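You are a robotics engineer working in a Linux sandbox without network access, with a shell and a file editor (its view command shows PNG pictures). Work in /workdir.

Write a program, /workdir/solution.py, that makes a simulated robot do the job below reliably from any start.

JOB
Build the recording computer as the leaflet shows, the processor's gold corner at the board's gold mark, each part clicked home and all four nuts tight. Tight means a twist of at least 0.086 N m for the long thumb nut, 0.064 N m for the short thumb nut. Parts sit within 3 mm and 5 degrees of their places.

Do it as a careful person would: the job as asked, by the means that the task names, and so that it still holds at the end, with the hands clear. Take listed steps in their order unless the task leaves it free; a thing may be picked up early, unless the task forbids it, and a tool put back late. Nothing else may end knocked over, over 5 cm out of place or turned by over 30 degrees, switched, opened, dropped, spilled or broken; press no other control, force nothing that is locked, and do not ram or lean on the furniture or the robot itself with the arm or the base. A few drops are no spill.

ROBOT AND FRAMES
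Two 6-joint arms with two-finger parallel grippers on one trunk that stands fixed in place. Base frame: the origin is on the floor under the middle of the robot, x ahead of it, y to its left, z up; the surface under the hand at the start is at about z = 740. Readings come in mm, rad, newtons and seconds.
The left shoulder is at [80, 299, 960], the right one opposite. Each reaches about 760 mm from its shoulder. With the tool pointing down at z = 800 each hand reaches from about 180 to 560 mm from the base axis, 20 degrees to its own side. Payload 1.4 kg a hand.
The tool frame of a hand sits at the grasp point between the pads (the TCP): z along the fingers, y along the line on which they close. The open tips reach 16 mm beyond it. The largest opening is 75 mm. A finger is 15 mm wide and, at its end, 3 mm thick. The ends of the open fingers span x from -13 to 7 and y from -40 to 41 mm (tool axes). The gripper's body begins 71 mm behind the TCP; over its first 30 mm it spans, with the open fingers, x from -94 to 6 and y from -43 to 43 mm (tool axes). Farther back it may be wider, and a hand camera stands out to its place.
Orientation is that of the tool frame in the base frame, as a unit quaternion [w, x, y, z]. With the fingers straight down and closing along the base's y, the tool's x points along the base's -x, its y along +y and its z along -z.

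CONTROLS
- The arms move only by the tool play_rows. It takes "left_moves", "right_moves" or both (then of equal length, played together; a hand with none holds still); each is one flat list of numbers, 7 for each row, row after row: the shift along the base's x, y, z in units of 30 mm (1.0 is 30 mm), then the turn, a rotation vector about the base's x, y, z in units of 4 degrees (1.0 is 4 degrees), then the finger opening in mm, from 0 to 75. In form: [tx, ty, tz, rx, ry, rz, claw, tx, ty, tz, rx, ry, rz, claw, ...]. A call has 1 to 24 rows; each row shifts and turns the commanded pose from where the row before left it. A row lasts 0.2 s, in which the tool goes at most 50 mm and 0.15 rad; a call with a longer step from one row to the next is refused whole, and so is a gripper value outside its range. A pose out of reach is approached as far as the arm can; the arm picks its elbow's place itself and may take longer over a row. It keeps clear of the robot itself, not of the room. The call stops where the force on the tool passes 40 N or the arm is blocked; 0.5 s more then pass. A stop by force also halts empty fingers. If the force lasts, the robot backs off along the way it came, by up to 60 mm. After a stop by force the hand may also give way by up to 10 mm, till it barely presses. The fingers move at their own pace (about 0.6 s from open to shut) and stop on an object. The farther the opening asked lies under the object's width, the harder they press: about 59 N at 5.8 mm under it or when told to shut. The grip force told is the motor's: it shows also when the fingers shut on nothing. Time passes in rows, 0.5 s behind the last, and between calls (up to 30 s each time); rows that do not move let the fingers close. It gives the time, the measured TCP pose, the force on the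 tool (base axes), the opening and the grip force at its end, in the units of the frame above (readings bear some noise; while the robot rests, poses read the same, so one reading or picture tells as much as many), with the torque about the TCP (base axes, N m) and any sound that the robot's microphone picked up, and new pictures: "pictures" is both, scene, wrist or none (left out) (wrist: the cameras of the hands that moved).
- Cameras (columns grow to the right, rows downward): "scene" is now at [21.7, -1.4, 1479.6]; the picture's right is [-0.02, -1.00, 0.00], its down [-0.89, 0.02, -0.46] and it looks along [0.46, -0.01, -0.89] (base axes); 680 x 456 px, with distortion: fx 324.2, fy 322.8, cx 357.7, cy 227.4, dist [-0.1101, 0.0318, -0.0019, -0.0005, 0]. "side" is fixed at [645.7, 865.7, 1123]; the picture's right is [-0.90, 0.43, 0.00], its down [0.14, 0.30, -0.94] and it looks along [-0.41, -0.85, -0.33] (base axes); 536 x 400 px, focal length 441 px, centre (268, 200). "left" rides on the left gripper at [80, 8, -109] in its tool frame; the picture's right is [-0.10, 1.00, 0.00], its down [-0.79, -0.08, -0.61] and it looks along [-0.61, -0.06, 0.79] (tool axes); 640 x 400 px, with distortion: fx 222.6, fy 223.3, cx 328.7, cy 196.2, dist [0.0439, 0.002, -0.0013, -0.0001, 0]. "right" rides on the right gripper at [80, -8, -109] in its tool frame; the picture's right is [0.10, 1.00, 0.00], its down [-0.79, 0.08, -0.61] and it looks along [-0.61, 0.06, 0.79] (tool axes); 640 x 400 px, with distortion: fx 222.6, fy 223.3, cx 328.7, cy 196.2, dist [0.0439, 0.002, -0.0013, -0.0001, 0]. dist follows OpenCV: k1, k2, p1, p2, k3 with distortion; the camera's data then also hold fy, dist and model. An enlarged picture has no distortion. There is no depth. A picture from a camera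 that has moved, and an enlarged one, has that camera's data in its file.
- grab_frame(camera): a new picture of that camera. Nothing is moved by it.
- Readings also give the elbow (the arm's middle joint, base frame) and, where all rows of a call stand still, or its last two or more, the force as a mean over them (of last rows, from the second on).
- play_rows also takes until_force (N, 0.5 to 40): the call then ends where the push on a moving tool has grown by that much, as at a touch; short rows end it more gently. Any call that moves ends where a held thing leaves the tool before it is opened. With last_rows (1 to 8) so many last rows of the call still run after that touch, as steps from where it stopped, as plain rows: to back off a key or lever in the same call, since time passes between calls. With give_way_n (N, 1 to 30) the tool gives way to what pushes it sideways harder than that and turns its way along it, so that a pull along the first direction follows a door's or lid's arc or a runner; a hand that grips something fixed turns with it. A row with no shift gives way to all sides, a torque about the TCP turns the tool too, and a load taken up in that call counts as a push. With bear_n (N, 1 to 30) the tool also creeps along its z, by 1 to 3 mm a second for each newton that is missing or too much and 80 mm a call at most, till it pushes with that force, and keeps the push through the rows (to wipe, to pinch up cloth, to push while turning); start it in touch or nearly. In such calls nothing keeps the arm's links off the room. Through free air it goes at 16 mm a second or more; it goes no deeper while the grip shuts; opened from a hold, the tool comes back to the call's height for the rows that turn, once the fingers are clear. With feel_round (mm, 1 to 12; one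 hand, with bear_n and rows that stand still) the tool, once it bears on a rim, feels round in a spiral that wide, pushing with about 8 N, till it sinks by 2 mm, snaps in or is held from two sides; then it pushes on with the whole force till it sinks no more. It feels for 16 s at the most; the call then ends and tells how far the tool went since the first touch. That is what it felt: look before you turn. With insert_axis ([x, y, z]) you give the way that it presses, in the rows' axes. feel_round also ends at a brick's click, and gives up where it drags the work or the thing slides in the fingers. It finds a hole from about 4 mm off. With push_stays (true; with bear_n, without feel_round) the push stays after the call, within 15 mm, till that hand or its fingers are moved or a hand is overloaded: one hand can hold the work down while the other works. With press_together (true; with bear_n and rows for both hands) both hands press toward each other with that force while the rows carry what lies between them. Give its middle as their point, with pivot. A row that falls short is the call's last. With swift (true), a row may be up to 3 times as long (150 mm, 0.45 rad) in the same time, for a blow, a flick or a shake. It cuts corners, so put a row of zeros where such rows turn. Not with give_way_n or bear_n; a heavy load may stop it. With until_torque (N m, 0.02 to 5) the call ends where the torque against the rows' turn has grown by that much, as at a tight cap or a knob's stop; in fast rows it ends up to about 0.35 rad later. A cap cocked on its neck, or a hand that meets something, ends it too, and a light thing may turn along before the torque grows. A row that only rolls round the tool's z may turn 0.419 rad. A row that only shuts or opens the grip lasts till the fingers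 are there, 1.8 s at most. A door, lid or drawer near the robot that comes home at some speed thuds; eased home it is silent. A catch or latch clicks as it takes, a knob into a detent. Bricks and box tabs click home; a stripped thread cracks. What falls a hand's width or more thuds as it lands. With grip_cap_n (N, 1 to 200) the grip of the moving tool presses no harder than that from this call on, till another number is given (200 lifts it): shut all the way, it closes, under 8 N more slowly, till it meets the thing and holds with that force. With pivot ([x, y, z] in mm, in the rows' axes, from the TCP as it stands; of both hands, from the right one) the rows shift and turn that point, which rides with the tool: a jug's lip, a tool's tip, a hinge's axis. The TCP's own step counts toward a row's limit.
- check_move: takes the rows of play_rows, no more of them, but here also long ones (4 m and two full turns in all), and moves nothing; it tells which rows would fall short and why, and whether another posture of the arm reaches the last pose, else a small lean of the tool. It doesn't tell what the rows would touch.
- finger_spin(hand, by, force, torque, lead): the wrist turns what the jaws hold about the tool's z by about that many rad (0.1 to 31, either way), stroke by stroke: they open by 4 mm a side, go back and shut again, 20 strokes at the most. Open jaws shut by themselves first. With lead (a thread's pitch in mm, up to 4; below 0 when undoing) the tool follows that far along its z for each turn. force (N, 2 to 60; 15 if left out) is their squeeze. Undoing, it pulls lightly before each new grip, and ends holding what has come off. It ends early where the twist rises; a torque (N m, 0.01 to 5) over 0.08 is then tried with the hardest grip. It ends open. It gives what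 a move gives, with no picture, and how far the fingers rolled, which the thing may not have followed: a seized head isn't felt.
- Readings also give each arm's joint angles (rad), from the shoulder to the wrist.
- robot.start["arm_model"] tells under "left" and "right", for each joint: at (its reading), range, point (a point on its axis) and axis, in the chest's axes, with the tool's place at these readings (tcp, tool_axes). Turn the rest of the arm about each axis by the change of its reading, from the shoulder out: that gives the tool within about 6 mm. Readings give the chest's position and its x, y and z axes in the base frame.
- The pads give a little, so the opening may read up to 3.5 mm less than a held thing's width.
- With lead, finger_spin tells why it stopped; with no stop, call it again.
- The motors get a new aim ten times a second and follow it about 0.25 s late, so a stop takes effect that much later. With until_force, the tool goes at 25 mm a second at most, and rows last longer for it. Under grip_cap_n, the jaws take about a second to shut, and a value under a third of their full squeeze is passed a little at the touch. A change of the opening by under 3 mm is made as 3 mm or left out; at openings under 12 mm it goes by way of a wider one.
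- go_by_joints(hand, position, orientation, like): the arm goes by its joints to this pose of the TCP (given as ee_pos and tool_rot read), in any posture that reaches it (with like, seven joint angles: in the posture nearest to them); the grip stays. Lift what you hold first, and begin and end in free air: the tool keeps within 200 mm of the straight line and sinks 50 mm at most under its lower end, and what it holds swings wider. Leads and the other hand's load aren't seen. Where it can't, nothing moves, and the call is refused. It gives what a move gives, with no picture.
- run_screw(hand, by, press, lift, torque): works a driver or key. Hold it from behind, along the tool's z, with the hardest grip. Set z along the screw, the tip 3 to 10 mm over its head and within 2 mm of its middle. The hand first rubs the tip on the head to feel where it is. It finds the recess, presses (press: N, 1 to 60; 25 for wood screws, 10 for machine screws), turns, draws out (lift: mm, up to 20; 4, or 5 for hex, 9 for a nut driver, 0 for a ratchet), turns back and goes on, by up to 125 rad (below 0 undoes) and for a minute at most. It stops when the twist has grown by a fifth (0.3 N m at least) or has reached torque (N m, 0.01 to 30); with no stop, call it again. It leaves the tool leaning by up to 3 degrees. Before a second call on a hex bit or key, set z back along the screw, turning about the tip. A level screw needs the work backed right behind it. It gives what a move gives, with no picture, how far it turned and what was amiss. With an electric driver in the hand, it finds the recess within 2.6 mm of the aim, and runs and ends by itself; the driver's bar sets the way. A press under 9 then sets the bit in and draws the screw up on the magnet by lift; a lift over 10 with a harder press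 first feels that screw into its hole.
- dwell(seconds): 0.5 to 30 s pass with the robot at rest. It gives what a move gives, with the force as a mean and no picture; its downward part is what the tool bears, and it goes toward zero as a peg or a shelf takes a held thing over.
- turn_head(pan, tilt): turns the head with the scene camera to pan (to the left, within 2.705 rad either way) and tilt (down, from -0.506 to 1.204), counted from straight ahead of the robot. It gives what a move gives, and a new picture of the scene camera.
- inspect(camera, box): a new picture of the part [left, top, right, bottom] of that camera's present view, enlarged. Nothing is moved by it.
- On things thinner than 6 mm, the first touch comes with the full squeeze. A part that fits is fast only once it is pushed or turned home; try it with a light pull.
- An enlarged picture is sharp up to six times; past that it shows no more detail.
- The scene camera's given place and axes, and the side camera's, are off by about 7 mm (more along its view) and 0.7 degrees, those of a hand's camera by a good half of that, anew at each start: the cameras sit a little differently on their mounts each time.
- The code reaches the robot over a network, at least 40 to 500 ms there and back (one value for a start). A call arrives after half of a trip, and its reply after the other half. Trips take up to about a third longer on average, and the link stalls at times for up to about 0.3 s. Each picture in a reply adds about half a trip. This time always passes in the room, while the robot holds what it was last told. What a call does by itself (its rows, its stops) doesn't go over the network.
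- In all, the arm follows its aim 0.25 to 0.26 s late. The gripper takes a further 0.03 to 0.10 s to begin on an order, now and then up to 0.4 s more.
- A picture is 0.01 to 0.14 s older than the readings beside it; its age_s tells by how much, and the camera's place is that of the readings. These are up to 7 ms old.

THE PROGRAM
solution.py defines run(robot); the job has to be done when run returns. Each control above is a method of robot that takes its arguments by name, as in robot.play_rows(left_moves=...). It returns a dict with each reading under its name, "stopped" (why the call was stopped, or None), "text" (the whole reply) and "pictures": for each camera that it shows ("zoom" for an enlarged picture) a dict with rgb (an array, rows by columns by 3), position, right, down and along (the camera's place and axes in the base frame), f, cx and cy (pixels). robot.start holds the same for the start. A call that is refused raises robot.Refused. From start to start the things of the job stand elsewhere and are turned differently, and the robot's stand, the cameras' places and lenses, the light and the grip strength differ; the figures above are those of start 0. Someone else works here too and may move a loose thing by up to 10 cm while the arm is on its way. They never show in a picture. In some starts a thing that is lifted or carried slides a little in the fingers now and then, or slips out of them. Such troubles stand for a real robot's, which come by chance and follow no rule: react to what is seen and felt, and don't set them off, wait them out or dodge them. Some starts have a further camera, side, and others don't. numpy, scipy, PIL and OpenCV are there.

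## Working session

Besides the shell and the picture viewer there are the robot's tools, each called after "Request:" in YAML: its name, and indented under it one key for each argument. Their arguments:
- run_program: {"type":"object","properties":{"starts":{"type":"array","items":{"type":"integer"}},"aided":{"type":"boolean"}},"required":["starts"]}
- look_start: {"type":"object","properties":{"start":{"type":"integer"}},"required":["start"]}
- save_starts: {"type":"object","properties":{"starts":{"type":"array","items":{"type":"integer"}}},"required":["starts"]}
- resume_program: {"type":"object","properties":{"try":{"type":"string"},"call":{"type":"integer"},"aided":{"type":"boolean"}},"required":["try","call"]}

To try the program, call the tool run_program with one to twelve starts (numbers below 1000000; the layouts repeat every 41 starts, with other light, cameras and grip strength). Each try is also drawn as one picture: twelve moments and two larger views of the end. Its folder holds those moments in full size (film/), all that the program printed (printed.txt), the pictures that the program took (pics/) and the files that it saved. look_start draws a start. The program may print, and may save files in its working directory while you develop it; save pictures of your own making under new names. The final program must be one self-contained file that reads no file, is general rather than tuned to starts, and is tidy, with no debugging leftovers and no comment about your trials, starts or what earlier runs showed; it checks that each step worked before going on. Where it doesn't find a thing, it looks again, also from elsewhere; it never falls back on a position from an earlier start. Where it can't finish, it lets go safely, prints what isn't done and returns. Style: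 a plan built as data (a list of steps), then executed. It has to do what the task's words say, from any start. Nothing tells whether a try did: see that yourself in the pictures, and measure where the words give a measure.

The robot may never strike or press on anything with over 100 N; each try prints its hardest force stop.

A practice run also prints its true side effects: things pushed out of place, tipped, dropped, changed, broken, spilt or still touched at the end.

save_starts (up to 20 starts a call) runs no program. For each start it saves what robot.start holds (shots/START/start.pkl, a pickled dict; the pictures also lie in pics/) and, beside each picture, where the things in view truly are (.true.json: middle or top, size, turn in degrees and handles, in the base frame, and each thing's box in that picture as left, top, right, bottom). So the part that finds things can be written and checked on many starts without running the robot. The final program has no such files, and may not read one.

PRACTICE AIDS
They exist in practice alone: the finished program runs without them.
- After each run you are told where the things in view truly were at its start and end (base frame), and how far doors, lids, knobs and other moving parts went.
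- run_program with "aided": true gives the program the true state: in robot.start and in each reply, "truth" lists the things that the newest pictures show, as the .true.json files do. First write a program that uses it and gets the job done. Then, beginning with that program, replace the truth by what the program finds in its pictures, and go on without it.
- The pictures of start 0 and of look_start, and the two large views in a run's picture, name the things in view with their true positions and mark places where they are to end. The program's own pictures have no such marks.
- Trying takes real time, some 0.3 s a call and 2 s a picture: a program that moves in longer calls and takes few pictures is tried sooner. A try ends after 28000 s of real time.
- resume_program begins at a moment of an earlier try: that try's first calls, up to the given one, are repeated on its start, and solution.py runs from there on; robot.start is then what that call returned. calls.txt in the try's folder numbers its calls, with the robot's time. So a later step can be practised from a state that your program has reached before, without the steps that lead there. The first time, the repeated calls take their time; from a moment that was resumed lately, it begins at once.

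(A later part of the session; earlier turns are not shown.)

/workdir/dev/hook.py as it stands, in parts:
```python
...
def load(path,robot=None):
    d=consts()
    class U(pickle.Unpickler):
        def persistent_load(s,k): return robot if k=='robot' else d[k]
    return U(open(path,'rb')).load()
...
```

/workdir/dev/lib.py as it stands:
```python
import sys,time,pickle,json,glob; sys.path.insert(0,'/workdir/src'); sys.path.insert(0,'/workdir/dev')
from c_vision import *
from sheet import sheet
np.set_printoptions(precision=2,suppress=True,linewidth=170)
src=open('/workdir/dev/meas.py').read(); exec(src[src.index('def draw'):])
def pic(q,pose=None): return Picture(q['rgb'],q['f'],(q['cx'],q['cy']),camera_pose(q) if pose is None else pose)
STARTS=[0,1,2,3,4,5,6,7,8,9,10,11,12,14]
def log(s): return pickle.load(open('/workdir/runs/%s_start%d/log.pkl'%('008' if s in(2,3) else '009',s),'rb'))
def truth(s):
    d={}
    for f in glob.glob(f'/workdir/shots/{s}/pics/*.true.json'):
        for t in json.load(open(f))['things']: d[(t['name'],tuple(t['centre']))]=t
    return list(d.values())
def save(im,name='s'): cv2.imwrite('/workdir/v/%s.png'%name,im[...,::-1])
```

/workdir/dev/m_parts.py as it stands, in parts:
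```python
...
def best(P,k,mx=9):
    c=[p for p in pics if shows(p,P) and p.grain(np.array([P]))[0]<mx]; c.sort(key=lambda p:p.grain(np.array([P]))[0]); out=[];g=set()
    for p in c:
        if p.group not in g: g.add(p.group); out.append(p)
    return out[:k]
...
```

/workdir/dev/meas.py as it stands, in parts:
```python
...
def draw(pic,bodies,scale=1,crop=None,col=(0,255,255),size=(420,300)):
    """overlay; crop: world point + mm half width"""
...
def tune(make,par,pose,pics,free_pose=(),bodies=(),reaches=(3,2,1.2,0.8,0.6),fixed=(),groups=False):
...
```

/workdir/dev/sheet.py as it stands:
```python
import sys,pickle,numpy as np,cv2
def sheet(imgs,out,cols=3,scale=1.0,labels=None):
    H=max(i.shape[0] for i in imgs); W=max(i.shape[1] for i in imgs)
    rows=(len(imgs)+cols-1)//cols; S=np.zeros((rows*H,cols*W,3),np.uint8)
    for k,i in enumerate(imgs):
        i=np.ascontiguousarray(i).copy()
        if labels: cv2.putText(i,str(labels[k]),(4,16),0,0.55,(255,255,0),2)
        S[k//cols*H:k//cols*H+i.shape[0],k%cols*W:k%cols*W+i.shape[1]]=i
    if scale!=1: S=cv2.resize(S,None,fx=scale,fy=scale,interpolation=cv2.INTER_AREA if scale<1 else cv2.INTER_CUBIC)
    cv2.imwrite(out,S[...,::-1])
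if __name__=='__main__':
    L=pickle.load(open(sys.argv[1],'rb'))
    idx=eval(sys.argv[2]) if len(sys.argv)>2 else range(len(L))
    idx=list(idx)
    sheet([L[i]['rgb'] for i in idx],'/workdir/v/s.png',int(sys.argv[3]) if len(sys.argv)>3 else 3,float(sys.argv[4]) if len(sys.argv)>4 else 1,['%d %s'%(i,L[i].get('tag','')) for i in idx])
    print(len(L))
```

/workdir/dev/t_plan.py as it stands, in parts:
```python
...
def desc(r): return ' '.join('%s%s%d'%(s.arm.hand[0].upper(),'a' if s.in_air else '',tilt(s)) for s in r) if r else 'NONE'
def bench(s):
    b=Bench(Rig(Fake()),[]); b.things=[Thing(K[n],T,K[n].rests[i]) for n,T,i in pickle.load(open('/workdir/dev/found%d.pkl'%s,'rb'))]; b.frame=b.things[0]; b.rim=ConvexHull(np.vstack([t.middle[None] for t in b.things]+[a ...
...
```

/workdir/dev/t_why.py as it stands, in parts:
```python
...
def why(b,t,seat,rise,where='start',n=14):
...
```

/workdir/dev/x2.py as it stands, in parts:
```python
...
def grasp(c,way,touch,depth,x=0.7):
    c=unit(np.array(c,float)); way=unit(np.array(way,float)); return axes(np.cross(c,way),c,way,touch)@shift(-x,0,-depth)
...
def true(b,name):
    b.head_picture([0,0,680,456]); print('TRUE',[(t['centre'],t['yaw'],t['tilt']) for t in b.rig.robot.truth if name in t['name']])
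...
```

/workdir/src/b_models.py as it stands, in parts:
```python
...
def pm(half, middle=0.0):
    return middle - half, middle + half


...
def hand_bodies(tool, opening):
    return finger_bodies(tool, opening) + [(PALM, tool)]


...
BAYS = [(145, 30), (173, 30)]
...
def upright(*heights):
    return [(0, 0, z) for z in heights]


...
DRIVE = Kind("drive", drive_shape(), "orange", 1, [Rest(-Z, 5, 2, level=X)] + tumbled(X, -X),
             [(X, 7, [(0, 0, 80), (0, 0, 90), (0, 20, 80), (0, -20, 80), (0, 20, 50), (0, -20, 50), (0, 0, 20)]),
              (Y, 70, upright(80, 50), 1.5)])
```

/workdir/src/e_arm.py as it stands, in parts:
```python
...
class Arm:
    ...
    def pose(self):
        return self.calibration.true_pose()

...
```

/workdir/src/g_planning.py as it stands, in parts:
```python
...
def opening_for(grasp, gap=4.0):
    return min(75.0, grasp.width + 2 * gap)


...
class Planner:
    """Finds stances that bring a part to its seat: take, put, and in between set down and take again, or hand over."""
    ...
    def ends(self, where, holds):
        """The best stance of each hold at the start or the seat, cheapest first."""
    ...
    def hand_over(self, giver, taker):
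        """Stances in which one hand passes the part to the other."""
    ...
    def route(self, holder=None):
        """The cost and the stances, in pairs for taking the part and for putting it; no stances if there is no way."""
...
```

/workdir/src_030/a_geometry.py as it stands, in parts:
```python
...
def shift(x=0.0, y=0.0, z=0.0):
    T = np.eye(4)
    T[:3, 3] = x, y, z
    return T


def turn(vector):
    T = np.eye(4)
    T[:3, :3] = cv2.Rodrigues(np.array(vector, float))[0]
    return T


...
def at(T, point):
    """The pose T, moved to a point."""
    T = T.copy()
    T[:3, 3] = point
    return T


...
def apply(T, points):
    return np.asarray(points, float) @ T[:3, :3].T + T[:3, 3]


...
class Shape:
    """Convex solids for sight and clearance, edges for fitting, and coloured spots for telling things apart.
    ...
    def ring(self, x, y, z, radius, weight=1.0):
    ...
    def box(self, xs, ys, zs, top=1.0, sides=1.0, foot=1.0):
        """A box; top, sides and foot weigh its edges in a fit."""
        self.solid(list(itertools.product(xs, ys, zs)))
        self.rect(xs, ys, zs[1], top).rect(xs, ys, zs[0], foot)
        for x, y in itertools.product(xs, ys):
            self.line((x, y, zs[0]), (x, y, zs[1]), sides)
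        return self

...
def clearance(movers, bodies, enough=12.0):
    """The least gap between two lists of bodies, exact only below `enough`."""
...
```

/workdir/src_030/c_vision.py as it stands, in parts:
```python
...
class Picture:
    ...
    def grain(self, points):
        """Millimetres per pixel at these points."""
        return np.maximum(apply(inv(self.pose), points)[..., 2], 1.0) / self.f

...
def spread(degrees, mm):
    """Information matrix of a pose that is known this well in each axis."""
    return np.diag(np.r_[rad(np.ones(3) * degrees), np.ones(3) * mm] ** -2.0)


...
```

```bash
cd /workdir && ls shots/7 shots/7/pics; python - <<'E'
import json,cv2
d=json.load(open('shots/7/pics/000_left.true.json')) if __import__('os').path.exists('shots/7/pics/000_left.true.json') else None
import glob
for f in glob.glob('shots/7/pics/*.true.json'):
    d=json.load(open(f))
    for t in (d if isinstance(d,list) else d.get('things',[])):
        if 'card' in t['name']: print(f[-22:],t)
E
cat dev/t_find.py | head -40
```

```text
shots/7:
pics
start.pkl

shots/7/pics:
000_left.json
000_left.png
000_left.true.json
000_right.json
000_right.png
000_right.true.json
000_scene.json
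000_scene.png
000_scene.true.json
000_side.json
000_side.png
000_side.true.json
ics/000_side.true.json {'name': 'graphics card', 'centre': [385.0, 368.0, 780.0], 'size': [173.0, 25.0, 63.0], 'yaw': -92.0, 'tilt': 1, 'foot_top_z': [748.0, 811.0], 'box': [123, 236, 217, 318]}
ics/000_side.true.json {'name': 'sound card', 'centre': [275.0, 416.0, 753.0], 'size': [135.0, 22.0, 63.0], 'yaw': -98.0, 'tilt': 72, 'foot_top_z': [731.0, 776.0], 'box': [174, 297, 281, 367]}
cs/000_scene.true.json {'name': 'graphics card', 'centre': [385.0, 368.0, 780.0], 'size': [173.0, 25.0, 63.0], 'yaw': -92.0, 'tilt': 1, 'foot_top_z': [748.0, 811.0], 'box': [194, 251, 268, 282]}
cs/000_scene.true.json {'name': 'sound card', 'centre': [275.0, 416.0, 753.0], 'size': [135.0, 22.0, 63.0], 'yaw': -98.0, 'tilt': 72, 'foot_top_z': [731.0, 776.0], 'box': [176, 289, 230, 330]}
cs/000_right.true.json {'name': 'graphics card', 'centre': [385.0, 368.0, 780.0], 'size': [173.0, 25.0, 63.0], 'yaw': -92.0, 'tilt': 1, 'foot_top_z': [748.0, 811.0]}
cs/000_right.true.json {'name': 'sound card', 'centre': [275.0, 416.0, 753.0], 'size': [135.0, 22.0, 63.0], 'yaw': -98.0, 'tilt': 72, 'foot_top_z': [731.0, 776.0]}
ics/000_left.true.json {'name': 'graphics card', 'centre': [385.0, 368.0, 780.0], 'size': [173.0, 25.0, 63.0], 'yaw': -92.0, 'tilt': 1, 'foot_top_z': [748.0, 811.0], 'box': [351, 137, 474, 164]}
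ics/000_left.true.json {'name': 'sound card', 'centre': [275.0, 416.0, 753.0], 'size': [135.0, 22.0, 63.0], 'yaw': -98.0, 'tilt': 72, 'foot_top_z': [731.0, 776.0], 'box': [394, 38, 493, 96]}
from lib import *
from d_finding import *
cv2.setNumThreads(1)
NAMES={'frame':'open computer frame','fan':'cooling fan','long nut':'long thumb nut','short nut':'short thumb nut'}
ims=[]
for s in eval(sys.argv[1]):
    M=mosaic([pic(q) for q in log(s) if q['tag']=='tile']); tr=truth(s); t0=time.time()
    f=Finder(M,[(TRUNK,np.eye(4))]); fr=f.find(FRAME); B=flat(*fr.pose[:2,3],yaw_of(fr.pose)); M.pose=B@inv(fr.pose)@M.pose; fr.pose=B
    t=[x for x in tr if 'frame' in x['name']][0]; off=np.r_[np.array(t['centre'][:2])-apply(B,[18,0,0])[:2],0]
    f=Finder(M,[(TRUNK,np.eye(4)),fr.body]); lf=f.find(LEAFLET_FOOT,[np.array([B[0,3]+280,0,TABLE])],220,0.3); lf.kind=LEAFLET; f.bodies.append(lf.body)
    P=f.parts([SOUND]+[MEMORY]*4+[CHIP_COOLER,FAN,GRAPHICS,HEAT_SINK,DRIVE,DRIVE,SHORT_NUT,SHORT_NUT,PROCESSOR,LONG_NUT,LONG_NUT]); th=[fr,lf]+P+f.furniture(fr,P); out=[]
    for x in th:
        k=x.kind; c=[t for t in tr if t['name']==NAMES.get(k.name,k.name)]; e=''
        if c:
            t=min(c,key=lambda t:norm(x.middle+off-t['centre'])); d=norm(x.middle+off-t['centre']); tilt=np.degrees(np.arccos(np.clip(x.pose[2,2],-1,1)))
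            if (d>15 and not(k is DRIVE and 30<d<42)) or abs(tilt-t['tilt'])>5: e=' ERR(%.0f,%.0f/%d)'%(d,tilt,t['tilt'])
        if e or x.score<0.6: out.append('%s %.2f%s'%(k.name,x.score,e))
    print(s,len(P),len(th),'%.0fs'%(time.time()-t0),', '.join(out),flush=True)
    pickle.dump([(x.kind.name,x.pose,x.kind.rests.index(x.rest) if x.rest in x.kind.rests else 0) for x in th],open('found%d.pkl'%s,'wb'))
    c=M.cut(np.array([[160,-520,740],[160,560,740],[760,620,740],[760,-550,740]]),1.3); ims.append(draw(c,[x.body for x in th]))
sheet(ims[:4],'/workdir/v/%s.png'%sys.argv[2],2,0.9)
```

```bash
cd /workdir/dev && cat > t_w3.py <<'E'
from t_plan import *
from t_why import why
b=bench(7)
t=[t for t in b.things if t.kind is DRIVE][0]
for x,y in BAYS:
    print(apply(b.frame.pose,(x,y,0)))
    why(b,t,shift(x,y,13)@turn(Z*PI),20,'seat',14)
why(b,t,shift(x,y,13)@turn(Z*PI),20,'start',50)
E
python t_w3.py
```

```text
[596.92 115.11 740.  ]
12 [ 582. -308.  795.] [ 0.01 -0.01  1.  ]
   7 l 30 0.44 70 [ 5.  0. 91.] arm card rack 0
   7 l 45 0.78 70 [ 8.  0. 89.] arm card rack 0
   7 l 60 0.9 70 [10.  0. 87.] arm card rack 0
   7 l 30 0.48 70 [ 5.  0. 61.] arm card rack 0
   7 l 45 0.8 70 [ 8.  0. 59.] arm card rack 0
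   4.4 r 75 0.2 7 [ 0. 11. 94.] palm frame 0
   -0.2 r 75 0.17 7 [ 0. 31. 84.] palm frame 0
   -1.5 l 60 0.9 70 [10.  0. 57.] palm frame 0
   -4.3 r 75 0.2 7 [ 0. 11. 84.] palm frame 0
   -4.3 r 75 0.12 7 [ 0. -9. 84.] palm frame 0
   -7.8 l 75 0.6 70 [11.  0. 84.] palm frame 0
   -7.8 r 75 0.33 70 [11.  0. 84.] palm frame 0
[624.86 113.35 740.  ]
7 [ 582. -308.  795.] [ 0.01 -0.01  1.  ]
   7 l 45 0.65 70 [ 8.  0. 89.] arm card rack 0
   7 l 60 0.9 70 [10.  0. 87.] arm card rack 0
   7 l 30 0.27 70 [ 5.  0. 61.] arm card rack 0
   7 l 45 0.68 70 [ 8.  0. 59.] arm card rack 0
   -4.4 l 60 0.91 70 [10.  0. 57.] palm frame 0
   -9.0 l 75 0.67 70 [11.  0. 84.] palm frame 0
   -9.0 r 75 0.27 70 [11.  0. 84.] palm frame 0
39 [ 582. -308.  795.] [ 0.01 -0.01  1.  ]
   7 r 15 0.24 7 [ 0. -2. 92.] arm card rack 0
   7 r 30 0.64 7 [ 0. -5. 91.] arm card rack 0
   7 r 45 0.75 7 [ 0. -8. 89.] arm card rack 0
   7 r 60 0.6 7 [  0. -10.  87.] arm card rack 0
   7 r 75 0.48 7 [  0. -11.  84.] arm card rack 0
   7 r 15 0.21 7 [  0.  -2. 102.] arm card rack 0
   7 r 30 0.63 7 [  0.  -5. 101.] arm card rack 0
   7 r 45 0.75 7 [ 0. -8. 99.] arm card rack 0
   7 r 60 0.6 7 [  0. -10.  97.] arm card rack 0
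   7 r 75 0.48 7 [  0. -11.  94.] arm card rack 0
   7 r 30 0.56 7 [ 0. 15. 91.] arm card rack 0
   7 r 45 0.77 7 [ 0. 12. 89.] arm card rack 0
   7 r 15 0.39 7 [  0. -22.  92.] arm card rack 0
   7 r 30 0.72 7 [  0. -25.  91.] arm card rack 0
   7 r 45 0.74 7 [  0. -28.  89.] arm card rack 0
   7 r 60 0.58 7 [  0. -30.  87.] arm card rack 0
   7 r 75 0.45 7 [  0. -31.  84.] arm card rack 0
   7 r 30 0.75 7 [  0. -25.  61.] arm card rack 0
   7 r 45 0.74 7 [  0. -28.  59.] arm card rack 0
   7 r 60 0.58 7 [  0. -30.  57.] arm card rack 0
   7 r 59 0.23 70 [-10.   0.  87.] arm card rack 0
   7 r 44 0.49 70 [-8.  0. 89.] arm card rack 0
   7 r 29 0.45 70 [-5.  0. 91.] arm card rack 0
   7 r 59 0.11 70 [-11.   0.  85.] arm card rack 0
   7 r 44 0.16 70 [-9.  0. 88.] arm card rack 0
   7 r 29 0.14 70 [-7.  0. 90.] arm card rack 0
   7 r 14 0.1 70 [-4.  0. 91.] arm card rack 0
   7 r 44 0.49 70 [-8.  0. 59.] arm card rack 0
   7 r 44 0.16 70 [-9.  0. 58.] arm card rack 0
   7 r 29 0.14 70 [-7.  0. 60.] arm card rack 0
   7 r 14 0.1 70 [-4.  0. 61.] arm card rack 0
   6.5 r 15 0.44 7 [  0. -22.  62.] f drive 0
   6.2 r 60 0.63 7 [ 0. 10. 87.] f drive 0
   5.7 r 75 0.51 7 [ 0.  9. 84.] f drive 15
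   5.1 r 29 0.49 70 [-5.  0. 61.] f drive 0
   3.1 r 59 0.23 70 [-10.   0.  57.] palm heat sink 0
   2.3 r 14 0.23 70 [-2.  0. 62.] f drive 15
   0.8 r 30 0.59 7 [ 0. 15. 61.] palm drive 0
   -3.6 r 59 0.11 70 [-11.   0.  55.] f stand 0
```

```bash
cd /workdir/dev && cat > t_w3.py <<'E'
from t_plan import *
b=bench(7)
t=[t for t in b.things if t.kind is DRIVE][0]
DRIVE.pinches=[(X, 7, [(0, 0, 80), (0, 0, 90), (0, 20, 80), (0, -20, 80), (0, 20, 50), (0, -20, 50), (0, 0, 20)]),(Y, 70, upright(80, 92, 62, 45), 1.0)]
for x,y in BAYS[::-1]:
    t0=time.time();p=Planner(b,t,b.frame.pose@shift(x,y,13)@turn(Z*PI),20); c,r=p.route(); print(c,desc(r),time.time()-t0,[(s.grasp.width,s.grasp.pose[:3,3].round()) for s in r or []])
    F,L=p.ends('start',p.holds),p.ends('seat',p.holds); print(len(F),len(L))
    G=[]
    for a in F:
        for e in L:
            if a.arm is not e.arm:
                h=[hand_bodies(g.pose,opening_for(g,6)) for g in (a.grasp,e.grasp)]
                G.append((min(clearance([h[0][2]],h[1],32)/4,clearance([h[1][2]],h[0][:2],32)/4,clearance(h[0][:2],h[1][:2],8)),a,e))
    G.sort(key=lambda g:-g[0])
    for g,a,e in G[:5]: print(round(g,1),desc([a,e]),a.grasp.width,a.grasp.pose[:3,3].round(),e.grasp.width,e.grasp.pose[:3,3].round(),p.hand_over((a.arm,a.grasp),(e.arm,e.grasp)) is not None)
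E
python t_w3.py
```

```text
11.118888205071844 R59 Ra57 La56 L45 9.788597106933594 [(70, array([-11.,   0.,  67.])), (70, array([-11.,   0.,  67.])), (70, array([ 8.,  0., 89.])), (70, array([ 8.,  0., 89.]))]
53 11
8.0 R59 L60 70 [-11.   0.  67.] 70 [10.  0. 99.] True
8.0 R59 L75 70 [-11.   0.  67.] 70 [11.  0. 96.] True
7.4 R44 L75 70 [-9.  0. 53.] 70 [11.  0. 96.] True
6.9 R44 L75 70 [-9.  0. 70.] 70 [11.  0. 96.] True
6.3 R59 L45 70 [-11.   0.  67.] 70 [  8.   0. 101.] True
11.118888205071844 R59 Ra57 La56 L45 18.03943181037903 [(70, array([-11.,   0.,  67.])), (70, array([-11.,   0.,  67.])), (70, array([ 8.,  0., 89.])), (70, array([ 8.,  0., 89.]))]
53 15
8.0 R59 L60 70 [-11.   0.  67.] 70 [10.  0. 99.] True
8.0 R59 L75 70 [-11.   0.  67.] 70 [11.  0. 96.] True
7.4 R44 L75 70 [-9.  0. 53.] 70 [11.  0. 96.] True
6.9 R44 L75 70 [-9.  0. 70.] 70 [11.  0. 96.] True
6.3 R59 L45 70 [-11.   0.  67.] 70 [  8.   0. 101.] True
```

```bash
cd /workdir && cat dev/sh.py; grep -n "sound card" runs/030_start{0,1,4}/log.txt | cut -c1-120; grep -A60 "sound card" runs/030_start4/log.txt | grep -E "hold|grip|miss|lower|travel" | head -40 | cut -c1-170
```

```text
import sys,glob,cv2
from sheet import sheet
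fs=[f for p in sys.argv[3:] for f in sorted(glob.glob('/workdir/runs/'+p))]
sheet([cv2.imread(f)[...,::-1] for f in fs],'/workdir/v/s.png',int(sys.argv[1]),float(sys.argv[2]),[f.split('/')[-1][:-4] for f in fs])
runs/030_start0/log.txt:459:===== click in the sound card @827/1411 cpu164
runs/030_start0/log.txt:463:  sight sound card [((0.8), (0.8))] 8 [-0.0 0.2 -0.3|0.8 0.1 -0.3]
runs/030_start0/log.txt:465:  sight sound card [((0.8), (0.81))] 8 [0.0 0.3 0.1|-0.2 0.1 -0.1]
runs/030_start1/log.txt:598:===== click in the sound card @977/1908 cpu187
runs/030_start1/log.txt:603:  sight sound card [((0.75), (0.77))] 8 [0.1 2.0 0.1|-1.9 -0.5 -0.3]
runs/030_start1/log.txt:605:  sight sound card [((0.74), (0.77))] 8 [-0.1 -1.8 -0.1|2.1 0.3 -0.1]
runs/030_start4/log.txt:516:===== click in the sound card @939/1739 cpu289
runs/030_start4/log.txt:520:  sight sound card [((0.8), (0.81))] 8 [0.1 -0.2 -1.1|0.8 0.1 0.5]
runs/030_start4/log.txt:522:  sight sound card [((0.56), (0.63))] 8 [-2.4 8.5 0.5|1.2 -2.4 -1.1]
runs/030_start4/log.txt:527:  sight sound card [((0.58), (0.65))] 8 [3.9 -12.5 0.6|-4.5 2.3 0.7]
runs/030_start4/log.txt:529:  sight sound card [((0.57), (0.6))] 8 [-0.4 0.9 -0.1|-1.1 -0.8 -0.1]
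 travel left 34 [285.7 333.8 834.2] tilt 0 @939/1739 cpu291
 travel left 10 [296.1 330.7 833.5] tilt 17 @954/1760 cpu293
 grip left 12.6 11.8 F [ 1.9 -0.4 -0.6] [-0.3 -0.4 0.3|1.0 1.5 0.1] @968/1778 cpu293
  hold 0.64 0.71 [0.1 -0.0 0.1|-0.2 -0.3 -0.2] [-0.2 0.3 -0.2|2.6 0.1 -3.1]
 travel left 29 [479.2 164.5 865.6] tilt 15 @971/1779 cpu294
  hold 0.63 0.72 [0.5 -0.0 0.2|-0.2 -1.0 -0.3] [-0.3 -0.3 -0.2|1.4 0.1 -2.6] SLIP
  miss 12.35 [0.5 -0.1 1.1|0.1 4.7 28.8]
  hold 0.71 0.75 [-0.1 0.1 0.0|0.1 0.0 -0.1] [0.4 -1.1 -0.2|-2.0 -0.6 1.0]
  miss 2.16 [-0.0 0.1 0.2|-2.1 -0.1 -1.0]
 lower False h 8.5 F [-1.9  0.8  0.7] [-0.2 -0.0 -0.4|-0.7 -0.6 8.5] @994/1808 cpu296
 lower True h 8.4 F [-2.4  0.6  0.8] [-0.0 0.4 -0.4|-1.3 -1.6 8.4] @997/1828 cpu296
 travel left 1 [481.7 164.9 863.9] tilt 14 @999/1830 cpu297
  hold 0.72 0.74 [0.1 0.1 -0.0|0.4 -0.1 -0.3] [0.4 -1.1 -0.3|-2.1 -0.5 1.1]
  miss 11.01 [-0.3 0.0 0.2|-0.4 0.1 27.4]
  hold 0.69 0.76 [0.1 0.1 -0.0|0.3 -0.1 -0.2] [0.3 -1.2 -0.3|-2.1 -0.5 0.9]
  miss 1.12 [-0.2 -0.4 -0.1|0.9 -0.3 1.6]
 lower False h 7.9 F [-4.8  1.9 -2.3] [0.1 -0.1 -0.2|-1.3 -0.0 7.9] @1015/1846 cpu298
 lower True h 5.4 F [ 2.4 -1.5  2.2] [0.1 -0.6 -0.1|-1.7 -0.8 5.4] @1018/1866 cpu298
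 travel left 2 [481.9 164.9 863.6] tilt 15 @1020/1868 cpu299
  hold 0.72 0.72 [-0.1 0.4 0.0|0.3 0.1 0.6] [-0.1 0.6 0.0|0.5 0.0 0.5]
  miss 10.61 [0.0 0.8 0.1|-1.1 0.2 24.6]
  hold 0.71 0.76 [-0.1 0.6 0.0|0.8 0.1 0.2] [0.1 -0.8 -0.2|-1.7 -0.3 1.4]
  miss 1.15 [-0.0 0.4 -0.1|-1.1 -0.3 -0.0]
 lower False h 9.2 F [-0.4 -0.6  0.8] [-0.4 0.1 -0.1|-0.7 -0.7 9.2] @1038/1886 cpu301
 lower True h 3.4 F [ 0.9 -0.3 11.6] [0.0 0.7 -0.3|-2.3 1.0 3.4] @1041/1906 cpu301
 travel left 23 [ 350.8 -250.5  789. ] tilt 45 @1054/1919 cpu305
```

```bash
cd /workdir && ls runs/030_start4/o09[4-9]* runs/030_start0/o08[3-6]* runs/030_start1/o09[8-9]* runs/030_start1/o10[0-1]*| tr '\n' ' '; python dev/sh.py 2 1.0 '030_start4/o097*hold*' '030_start4/o0989*' '030_start4/o096[0-4]*sight*'
```

```text
runs/030_start0/o0830_5sight.jpg runs/030_start0/o0834_6sight.jpg runs/030_start0/o0839_7hold.jpg runs/030_start0/o0845_8hold.jpg runs/030_start0/o0845_9hold.jpg runs/030_start0/o0851_0hold.jpg runs/030_start0/o0851_1hold.jpg runs/030_start0/o0864_2measure.jpg runs/030_start0/o0864_3measure.jpg runs/030_start1/o0983_3sight.jpg runs/030_start1/o0988_4sight.jpg runs/030_start1/o0995_5hold.jpg runs/030_start1/o1000_6hold.jpg runs/030_start1/o1000_7hold.jpg runs/030_start1/o1005_8hold.jpg runs/030_start1/o1005_9hold.jpg runs/030_start4/o0943_1sight.jpg runs/030_start4/o0953_2sight.jpg runs/030_start4/o0957_3sight.jpg runs/030_start4/o0963_4sight.jpg runs/030_start4/o0970_5hold.jpg runs/030_start4/o0976_6hold.jpg runs/030_start4/o0976_7hold.jpg runs/030_start4/o0989_8hold.jpg runs/030_start4/o0989_9hold.jpg 
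```

View /workdir/v/s.png

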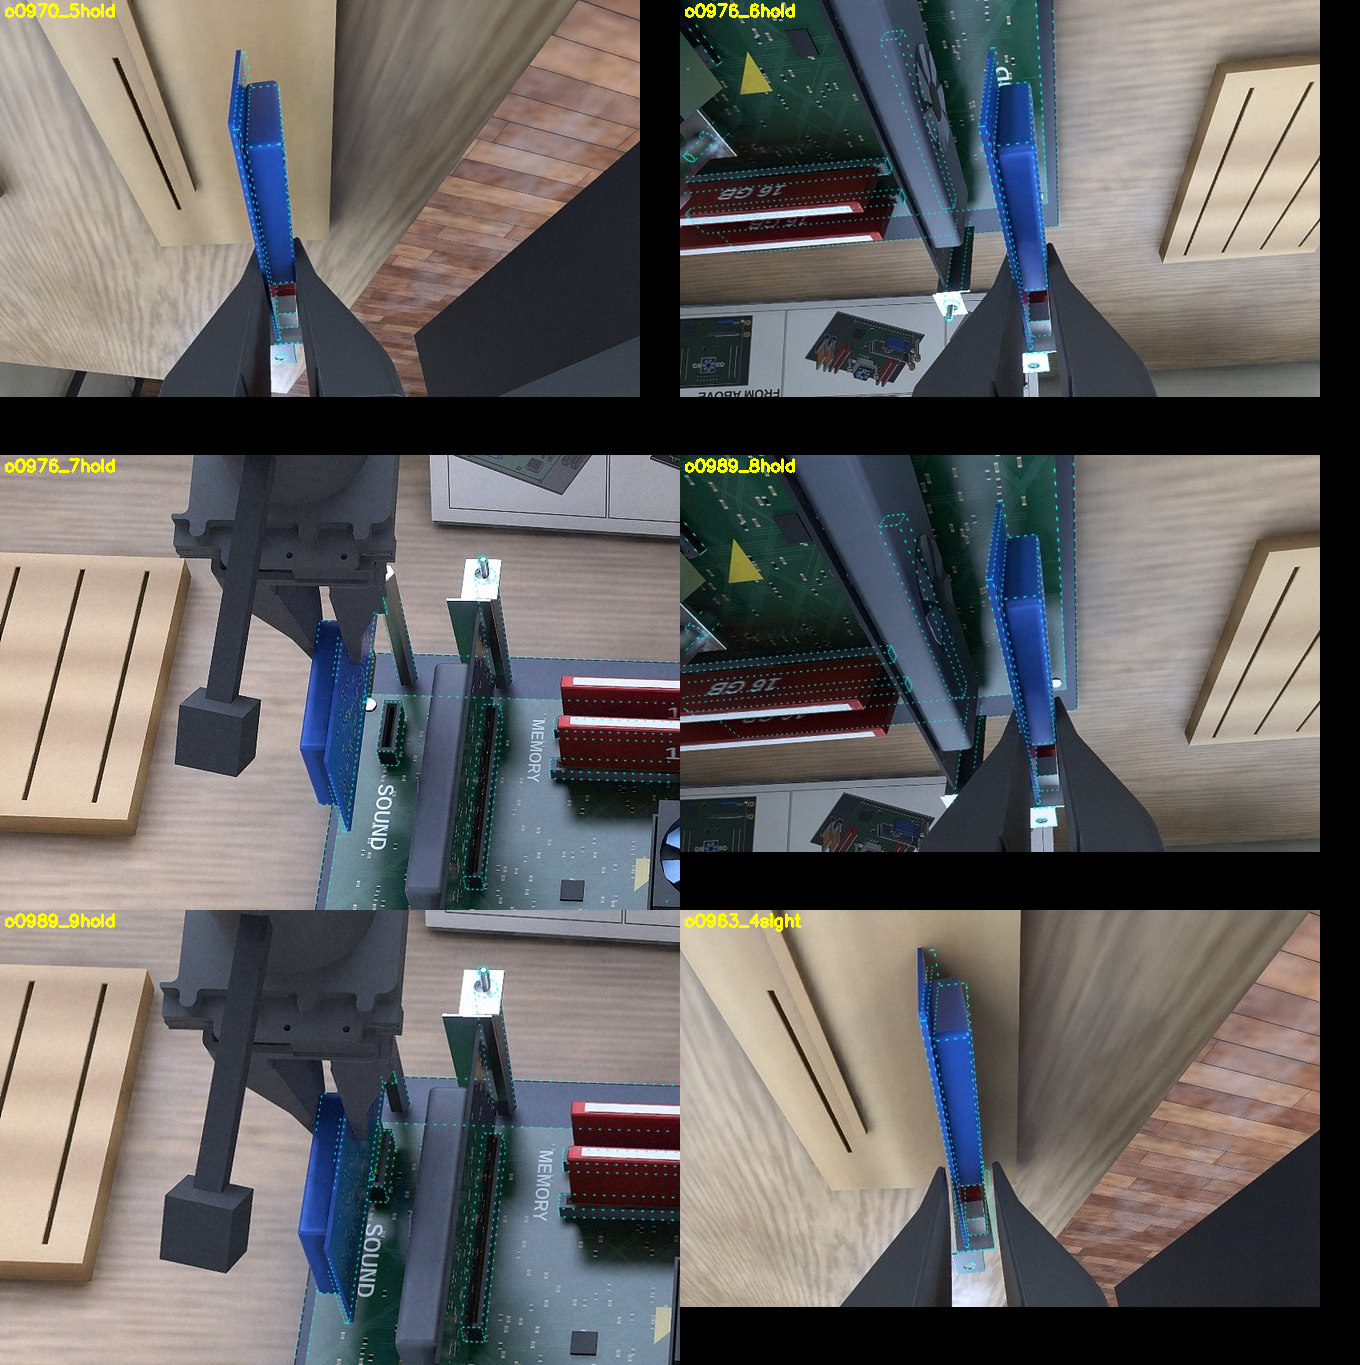

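```bash
cd /workdir/dev && cat meas.py; cat m_parts.py | head -60; cat sheet.py | head -30; sed -n 274,348p ../src/c_vision.py; sed -n 413,440p ../src/c_vision.py
```

```text
import sys,time,pickle; sys.path.insert(0,'/workdir/src'); sys.path.insert(0,'/workdir/dev')
from c_vision import *
from sheet import sheet
np.set_printoptions(precision=2,suppress=True,linewidth=170)
def draw(pic,bodies,scale=1,crop=None,col=(0,255,255),size=(420,300)):
    """overlay; crop: world point + mm half width"""
    A=np.array([[scale,0,(scale-1)/2],[0,scale,(scale-1)/2]],float); out=tuple(int(v) for v in pic.size*scale)
    if crop is not None:
        c=pic.project(np.array([crop[0]],float))[0]; s=size[0]/2/(crop[1]/pic.grain(np.array([crop[0]],float))[0])
        A=np.array([[s,0,size[0]/2-s*c[0]],[0,s,size[1]/2-s*c[1]]]); out=size
    im=cv2.warpAffine(pic.rgb,A,out,flags=cv2.INTER_CUBIC)
    for k,(sh,T) in enumerate(bodies):
        _,P,t,w=visible_edges(pic,sh,T,bodies[:k]+bodies[k+1:])
        for a,b in zip(pic.project(P-0.35*t),pic.project(P+0.35*t)):
            cv2.line(im,tuple(int(v) for v in (A@np.r_[a,1])*16),tuple(int(v) for v in (A@np.r_[b,1])*16),col,1,cv2.LINE_AA,4)
    return im
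def shows(pic,P): 
    P=np.array([P],float); return pic.inside(pic.project(P),20)[0] and apply(inv(pic.pose),P)[0,2]>0
def tune(make,par,pose,pics,free_pose=(),bodies=(),reaches=(3,2,1.2,0.8,0.6),fixed=(),groups=False):
    par=dict(par); names=[n for n in par if n not in fixed]
    for reach in reaches:
      for it in range(2):
        sh=make(**par); alt=[make(**dict(par,**{n:par[n]+1e-3})) for n in names]; rows=[]
        gs=sorted({p.group for p in pics}) if groups else []
        for p in pics:
            keep,P,t,w=visible_edges(p,sh,pose,list(bodies))
            if len(P)<3: continue
            eye=apply(inv(pose),p.eye); ways,off,clear=edge_offsets(p,P,t,reach); o=sh.outline(eye)
            J=[]
            for a in alt:
                oa=a.outline(eye); J.append(((apply(pose,oa[keep,:3])-P)*ways).sum(1)*1e3 if len(oa)==len(o) else 0*off)
            Jp=np.einsum('ni,nij->nj',ways,rigid_slopes(P,pose[:3,3]))[:,list(free_pose)]
            Jg=np.zeros((len(P),6*len(gs)))
            if gs: k=gs.index(p.group); Jg[:,6*k:6*k+6]=-np.einsum('ni,nij->nj',ways,rigid_slopes(P,p.eye))
            rows.append((np.c_[np.array(J).T.reshape(len(P),-1),Jp,Jg],off,w*clear/(p.grain(P)+.1)**2))
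        J,off,w=(np.concatenate(c) for c in zip(*rows)); x=np.zeros(J.shape[1])
        D=np.diag(np.r_[np.ones(len(names)+len(free_pose))*2,np.tile([1e7,1e7,1e7,100,100,100],len(gs))])
        for _ in range(5):
            tr=w/(1+((off-J@x)/(0.3*reach))**2)**2; H=J.T@(J*tr[:,None])+D; x=np.linalg.solve(H,J.T@(tr*off))
        for n,v in zip(names,x): par[n]+=v
        s=np.zeros(6); s[list(free_pose)]=x[len(names):len(names)+len(free_pose)]; pose=nudged(pose,s)
        for p in pics:
            if gs: k=len(names)+len(free_pose)+6*gs.index(p.group); p.pose=nudged(p.pose,x[k:k+6])
    sd=np.sqrt(np.diag(np.linalg.inv(H)))
    print(' '.join('%s=%.2f%s'%(n,par[n],'?' if s>0.15 else '') for n,s in zip(names,sd)),'| pose',pose[:3,3],np.degrees(turn_of(pose)))
    return par,pose
def plane(pic,F,xs,ys,s,gamma=1.0,step=10):
    """rectified view on F's xy plane, y up, with ticks"""
    size=(int((xs[1]-xs[0])*s),int((ys[1]-ys[0])*s)); grid=F@shift(xs[0],ys[1],0)@np.diag([1/s,-1/s,1,1])
    im,v=pic.plan_view(grid,size); im=(255*(im/255.)**gamma*v[...,None]).astype(np.uint8); ov=im.copy()
    for x in range(int(np.ceil(xs[0]/step))*step,xs[1],step):
        u=int(round((x-xs[0])*s)); cv2.putText(im,str(x),(u-8,10),0,0.35,(255,255,0),1)
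        for y in range(int(np.ceil(ys[0]/step))*step,ys[1],step):
            w=int(round((ys[1]-y)*s)); cv2.drawMarker(im,(u,w),(0,255,255),cv2.MARKER_CROSS,4,1); cv2.putText(im,str(y),(0,w+4),0,0.35,(255,255,0),1)
    return im
from meas import *
pics,BW=pickle.load(open('world0.pkl','rb')); SIDE=pickle.load(open('side0.pkl','rb'))
pics=[p for p in pics if not(p.run==5 and p.i>=65 and p.i<=67) and not (p.run==6 and p.i>=26)]
for p in pics:
    if p.cam=='side': p.pose=SIDE
G={(p.run,p.i):p for p in pics}
def best(P,k,mx=9):
    c=[p for p in pics if shows(p,P) and p.grain(np.array([P]))[0]<mx]; c.sort(key=lambda p:p.grain(np.array([P]))[0]); out=[];g=set()
    for p in c:
        if p.group not in g: g.add(p.group); out.append(p)
    return out[:k]
if __name__=='__main__':
    def cpu(w,lw,h,t,g): return Shape(1.5).box((-w,w),(-w,w),(0,t),sides=0).box((-lw,lw),(-lw,lw),(t,h),foot=0).line((-lw+g,-lw,h),(-lw,-lw+g,h))
    def hs(tl,tw,t0,t1,bx,by,bz,rz,ri,hr,hx):
        s=Shape(1.5).box((-tl,tl),(-tw,tw),(t0,t1),sides=0).box((-bx,bx),(-by,by),(t1,rz)).rect((-bx,bx),(-by,by),bz).rect((-bx+ri,bx-ri),(-by+ri,by-ri),rz)
        return s.ring(hx,0,t1,hr).ring(-hx,0,t1,hr)
    def fan(w,h,r,q): return Shape(1.5).box((-w,w),(-w,w),(0,h)).ring(0,0,h,r)
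    def cc(w,z0,h): return Shape(1.5).box((-w,w),(-w,w),(z0,h))
    def nut(r,z0,h,n,o): return Shape(1.).rod(0,0,r,(z0,h)).rod(0,0,n,(0,z0),top=0).ring(0,0,h,o)
    jobs=[(cpu,dict(w=20,lw=19,h=6,t=1.6,g=12),flat(437,-381,rad(-66),766),(2,3,4,5),30),
      (hs,dict(tl=60,tw=9,t0=4,t1=6,bx=28,by=28,bz=36,rz=41,ri=2.5,hr=2.7,hx=52),flat(447,-242,rad(163)),(2,3,4),70),
      (fan,dict(w=25,h=20,r=23,q=9),flat(556,-251,rad(-92)),(2,3,4),45),
      (cc,dict(w=18,z0=5,h=21),flat(613,-114,rad(-8)),(2,3,4),35),
      (nut,dict(r=10,z0=5,h=17,n=5,o=2),flat(343,-302,0),(3,4),20),
      (nut,dict(r=10,z0=34,h=46,n=5,o=2),flat(250,-271,0,750),(3,4),40)]
    ims=[]
    for make,par,T,free,w in jobs:
        P=apply(T,(0,0,w/3)); use=best(P,9,0.6)
        T=fit(make(**par),T,use,[],spread([.01,.01,2],[3,3,.01]),(3,2))[0]
        par,T=tune(make,par,T,use,free,reaches=(2,1.2,0.8,0.5))
        show=[p for p in use if p.cam=='side'][:1]+[p for p in use if p.cam!='side'][:3]
        ims+=[draw(p,[(make(**par),T)],crop=(P,w),size=(360,240)) for p in (show*2)[:4]]
    sheet(ims,'/workdir/v/s.png',4,1)
import sys,pickle,numpy as np,cv2
def sheet(imgs,out,cols=3,scale=1.0,labels=None):
    H=max(i.shape[0] for i in imgs); W=max(i.shape[1] for i in imgs)
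    rows=(len(imgs)+cols-1)//cols; S=np.zeros((rows*H,cols*W,3),np.uint8)
    for k,i in enumerate(imgs):
        i=np.ascontiguousarray(i).copy()
        if labels: cv2.putText(i,str(labels[k]),(4,16),0,0.55,(255,255,0),2)
        S[k//cols*H:k//cols*H+i.shape[0],k%cols*W:k%cols*W+i.shape[1]]=i
    if scale!=1: S=cv2.resize(S,None,fx=scale,fy=scale,interpolation=cv2.INTER_AREA if scale<1 else cv2.INTER_CUBIC)
    cv2.imwrite(out,S[...,::-1])
if __name__=='__main__':
    L=pickle.load(open(sys.argv[1],'rb'))
    idx=eval(sys.argv[2]) if len(sys.argv)>2 else range(len(L))
    idx=list(idx)
    sheet([L[i]['rgb'] for i in idx],'/workdir/v/s.png',int(sys.argv[3]) if len(sys.argv)>3 else 3,float(sys.argv[4]) if len(sys.argv)>4 else 1,['%d %s'%(i,L[i].get('tag','')) for i in idx])
    print(len(L))
def contrast(change, level):
    """Strength of a change of colour; a change of hue counts more than one of light."""
    change = change / (level + 20)
    light = change.mean(-1, keepdims=True)
    return np.sqrt(light[..., 0] ** 2 + 4 * ((change - light) ** 2).sum(-1))


def visible_edges(picture, shape, pose, bodies):
    """Indices into the shape's outline, points, directions and weights of the edges that the picture should show."""
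    rows = shape.outline(apply(inv(pose), picture.eye))
    points, tangents = apply(pose, rows[:, :3]), rows[:, 3:6] @ pose[:3, :3].T
    keep = np.flatnonzero(picture.inside(picture.project(points))
                          & (abs((tangents * unit(points - picture.eye)).sum(1)) < 0.95))
    keep = keep[~hidden([(shape, pose)], picture.eye, points[keep])]
    keep = keep[~hidden(bodies, picture.eye, points[keep])]
    keep = keep[~hidden(picture.screens, picture.eye, points[keep], 0.5)]
    return keep, points[keep], tangents[keep], rows[keep, 7]


def edge_offsets(picture, points, tangents, reach):
    """For each edge point: the way across it, how far off (mm) the likeliest edge in the picture lies, how clear it is."""
    grain = picture.grain(points)
    slopes = picture.slopes(points)
    along = unit(np.einsum("nij,nj->ni", slopes, tangents))
    across = along[:, ::-1] * [-1, 1]
    span = np.clip(reach / grain, 2.0, 40.0)
    steps = np.linspace(-1, 1, 25 if span.max() < 10 else 61)
    gap = (span * (steps[1] - steps[0]))[:, None]
    pixels = picture.project(points)[:, None] + across[:, None] * (span[:, None] * steps)[..., None]
    image = picture.smooth()
    before, after = (sum(sample(image, pixels + (0.7 * s * across + t * along)[:, None]) for t in (-2, 0, 2)) / 3
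                     for s in (-1, 1))
    strength = contrast(after - before, (before + after).mean(1, keepdims=True) / 2)
    left, middle, right = strength[:, :-2], strength[:, 1:-1], strength[:, 2:]
    clear = middle ** 2 / (middle ** 2 + 0.07 ** 2) * ((middle >= left) & (middle >= right))
    best = (clear * middle ** 0.3 * np.exp(-1.2 * steps[1:-1] ** 2)).argmax(1)[:, None]
    left, middle, right, clear = (np.take_along_axis(a, best, 1) for a in (left, middle, right, clear))
    fine = np.clip((right - left) / (2 * np.maximum(2 * middle - left - right, 1e-6)), -1, 1)
    offsets = (span[:, None] * steps[best + 1] + fine * gap)[:, 0]
    return np.einsum("ni,nij->nj", across, slopes) * grain[:, None], offsets * grain, clear[:, 0]


def fit(shape, pose, pictures, bodies, prior, reaches=(3, 1.5, 0.8), guess=None):
    """Moves a shape onto its edges. Gives the pose, the share of its edges that were found, and the information."""
    guess = pose if guess is None else guess
    share, information = 0.0, prior
    for reach in reaches:
        seen = [(p, *visible_edges(p, shape, pose, bodies)[1:]) for p in pictures]
        seen = [(p, apply(inv(pose), points), tangents, weights) for p, points, tangents, weights in seen if len(points) > 3]
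        if not seen:
            return pose, 0.0, prior
        for _ in range(3):
            columns = []
            for picture, local, tangents, weights in seen:
                points = apply(pose, local)
                ways, offsets, clear = edge_offsets(picture, points, tangents, reach)
                J = np.einsum("ni,nij->nj", ways, rigid_slopes(points, pose[:3, 3]))
                columns.append((J, offsets, clear, weights, picture.grain(points) + 0.15))
            J, offsets, clear, weights, grain = (np.concatenate(c) for c in zip(*columns))
            step = np.zeros(6)
            for scale in (0.8, 0.5, 0.3, 0.3):
                scale = np.maximum(scale * reach, 0.7 * grain)
                trust = weights * clear / (1 + ((offsets - J @ step) / scale) ** 2) ** 2 / (grain + 0.3 * scale) ** 2
                information = J.T @ (J * trust[:, None]) + prior
                step = np.linalg.solve(information, J.T @ (trust * offsets) + prior @ step_to(pose, guess))
            pose = nudged(pose, step)
            share = (weights * clear * np.exp(-((offsets - J @ step) / (1.3 * grain)) ** 2)).sum() / weights.sum()
    return pose, share, information


# ---------------------------------------------------------------- searching for shapes

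HUES = {"red": (-8, 26, 0.35), "orange": (-53, 15, 0.5), "gold": (-82, 16, 0.5), "green": (186, 28, 0.17),
        "blue": (130, 26, 0.38), "purple": (67, 25, 0.35)}

def recognise(pictures, shape, pose, bodies, prior):
    """Tries many poses that the prior allows and fits the likeliest. Gives the best and the share of its edges found."""
    steps = np.random.default_rng(0).normal(size=(4000, 6)) @ np.linalg.cholesky(np.linalg.inv(prior)).T
    turns = Rotation.from_rotvec(steps[:, :3]).as_matrix().transpose(0, 2, 1)
    scores, tracks = np.zeros(len(steps)), []
    for picture in pictures:
        _, points, tangents, weights = visible_edges(picture, shape, pose, bodies)
        if len(points) < 8:
            continue
        along = unit(np.einsum("nij,nj->ni", picture.slopes(points), tangents))
        stamp = np.c_[along[:, 0] ** 2 - along[:, 1] ** 2, 2 * along[:, 0] * along[:, 1]] * weights[:, None]
        skip = 1 + len(points) // 160
        grain = picture.grain(points).mean()
        field = edge_field(picture, round(max(0.5 / grain, 1.0), 1))
        pixels = np.concatenate([picture.project((points[::skip] - pose[:3, 3]) @ turns[k] + pose[:3, 3] + steps[k, None, 3:])
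                                 .astype(np.float32) for k in np.split(np.arange(len(steps)), 8)])
        scores += skip * (sample(field, pixels) * stamp[::skip]).sum((1, 2))
        tracks.append(pixels[:, ::4] * np.float32(grain))
    if not tracks:
        return pose, 0.0
    tries, tracks = [], np.concatenate(tracks, 1)
    for _ in range(4):
        best = scores.argmax()
        tries.append(fit(shape, nudged(pose, steps[best]), pictures, bodies, prior, (1.6, 0.8), pose)[:2])
        scores[abs(tracks - tracks[best]).max((1, 2)) < 1.5] = -np.inf
    return max(tries, key=lambda entry: entry[1] - 0.004 * step_to(pose, entry[0]) @ prior @ step_to(pose, entry[0]))
```

```bash
cd /workdir/dev && cat > m_snd.py <<'E'
from m_parts import *
import b_models as M
def snd(L,x0,x1,yb,z0,z1,top,bot,j1,jy,jz0,jz1,tx0,tx1,tz,by0,by1,bz0,bx):
    s=Shape(2.).box((tx0,bx),pm(8),(tz-.8,tz),2,0,0).ring(0,0,tz,3).box((bx-.9,bx),(by0,by1),(bz0,tz))
    s.box((bx,L),pm(.8),(bot,top)).box((32.7,55.8),pm(.8),(0,bot),0,1,1)
    return s.box((x0,x1),(yb,-.8),(z0,z1)).box((bx,j1),(jy,-.8),(jz0,jz1),.4,.4,.4)
par=dict(L=127,x0=54,x1=118,yb=-11,z0=13.5,z1=56,top=61,bot=8.5,j1=29,jy=-11,jz0=14,jz1=54,tx0=-7.8,tx1=0,tz=63,by0=-14,by1=6.2,bz0=9,bx=15)
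F={n:T for n,T,i in pickle.load(open('found0.pkl','rb'))}
T=F['sound card']; print(T)
C=pickle.load(open('cards.pkl','rb')); print(type(C), C if not isinstance(C,dict) else C.keys())
P=np.array([270,387,779.]); use=best(P,14,0.9); print([(p.run,p.i,p.cam,round(p.grain(P[None])[0],2)) for p in use])
T=at(T,T[:3,3]+P-apply(T,(59.6,-3,31.5)))
T=fit(snd(**par),T,use,[],spread([2,2,3],[5,5,.01]),(6,3,2,1))[0]
par,T=tune(snd,par,T,use,(0,1,2,3,4),reaches=(2,1.2,0.8,0.5),fixed=('tx1',))
ims=[draw(p,[(snd(**par),T)],crop=(apply(T,(60,0,30)),85),size=(660,440)) for p in use[:6]]
sheet(ims,'/workdir/v/s.png',2,1)
E
python m_snd.py
```

```text
[[  0.09   1.    -0.   270.32]
 [ -1.     0.09  -0.   449.38]
 [ -0.     0.     1.   748.19]
 [  0.     0.     0.     1.  ]]
<class 'list'> [({'t0': np.float64(-7.8103532681275984), 't1': np.float64(14.419322862678463), 'tw': np.float64(8.061378698211355), 'hr': np.float64(2.9017222080691836), 'b0': np.float64(-13.798062960906115), 'b1': np.float64(6.103223531962758), 'bz': np.float64(10.052347358064418), 'p1': np.float64(164.84165103179012), 'pz0': np.float64(9.471940207664298), 'pz1': np.float64(61.45694116759656), 'pt': 0.8, 's0': np.float64(43.08506777160038), 's1': np.float64(156.62641350803185), 'sy': np.float64(-15.629189066866134), 'sz0': np.float64(11.08550753252358), 'sz1': np.float64(58.59690240375189)}, array([[  0.09,   1.  ,   0.03, 324.05],
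       [ -1.  ,   0.09,   0.  , 452.13],
       [  0.  ,  -0.03,   1.  , 747.87],
       [  0.  ,   0.  ,   0.  ,   1.  ]])), ({'t0': np.float64(-7.7378264522014835), 't1': np.float64(14.48671870803932), 'tw': np.float64(8.076414075248064), 'hr': np.float64(2.9755451080856106), 'b0': np.float64(-14.245207730370318), 'b1': np.float64(6.285830719332195), 'bz': np.float64(8.66644593122433), 'p1': np.float64(127.11892870488828), 'pz0': np.float64(7.991059587932481), 'pz1': np.float64(60.33202786070156), 'pt': 0.8, 's0': np.float64(54.11289102369009), 's1': np.float64(117.59666625737675), 'sy': np.float64(-10.980535816006585), 'sz0': np.float64(25.129076898647114), 'sz1': np.float64(53.74138323909658)}, array([[  0.09,   1.  ,   0.  , 264.68],
       [ -1.  ,   0.09,  -0.  , 446.65],
       [ -0.  ,  -0.  ,   1.  , 747.57],
       [  0.  ,   0.  ,   0.  ,   1.  ]]))]
[(5, 25, 'scene', np.float64(0.42)), (6, 8, 'side', np.float64(0.44)), (5, 53, 'left', np.float64(0.46)), (5, 64, 'left', np.float64(0.48)), (5, 60, 'left', np.float64(0.54)), (5, 55, 'left', np.float64(0.55)), (5, 70, 'left', np.float64(0.57))]
L=127.82 x0=55.26 x1=118.52 yb=-11.49 z0=13.94? z1=56.63? top=61.67? bot=9.21? j1=28.99? jy=-10.88 jz0=12.95? jz1=53.93? tx0=-7.74 tz=63.08 by0=-14.17 by1=6.52 bz0=10.99? bx=15.06 | pose [264.69 446.78 747.53] [ -0.06   0.32 -85.12]
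```

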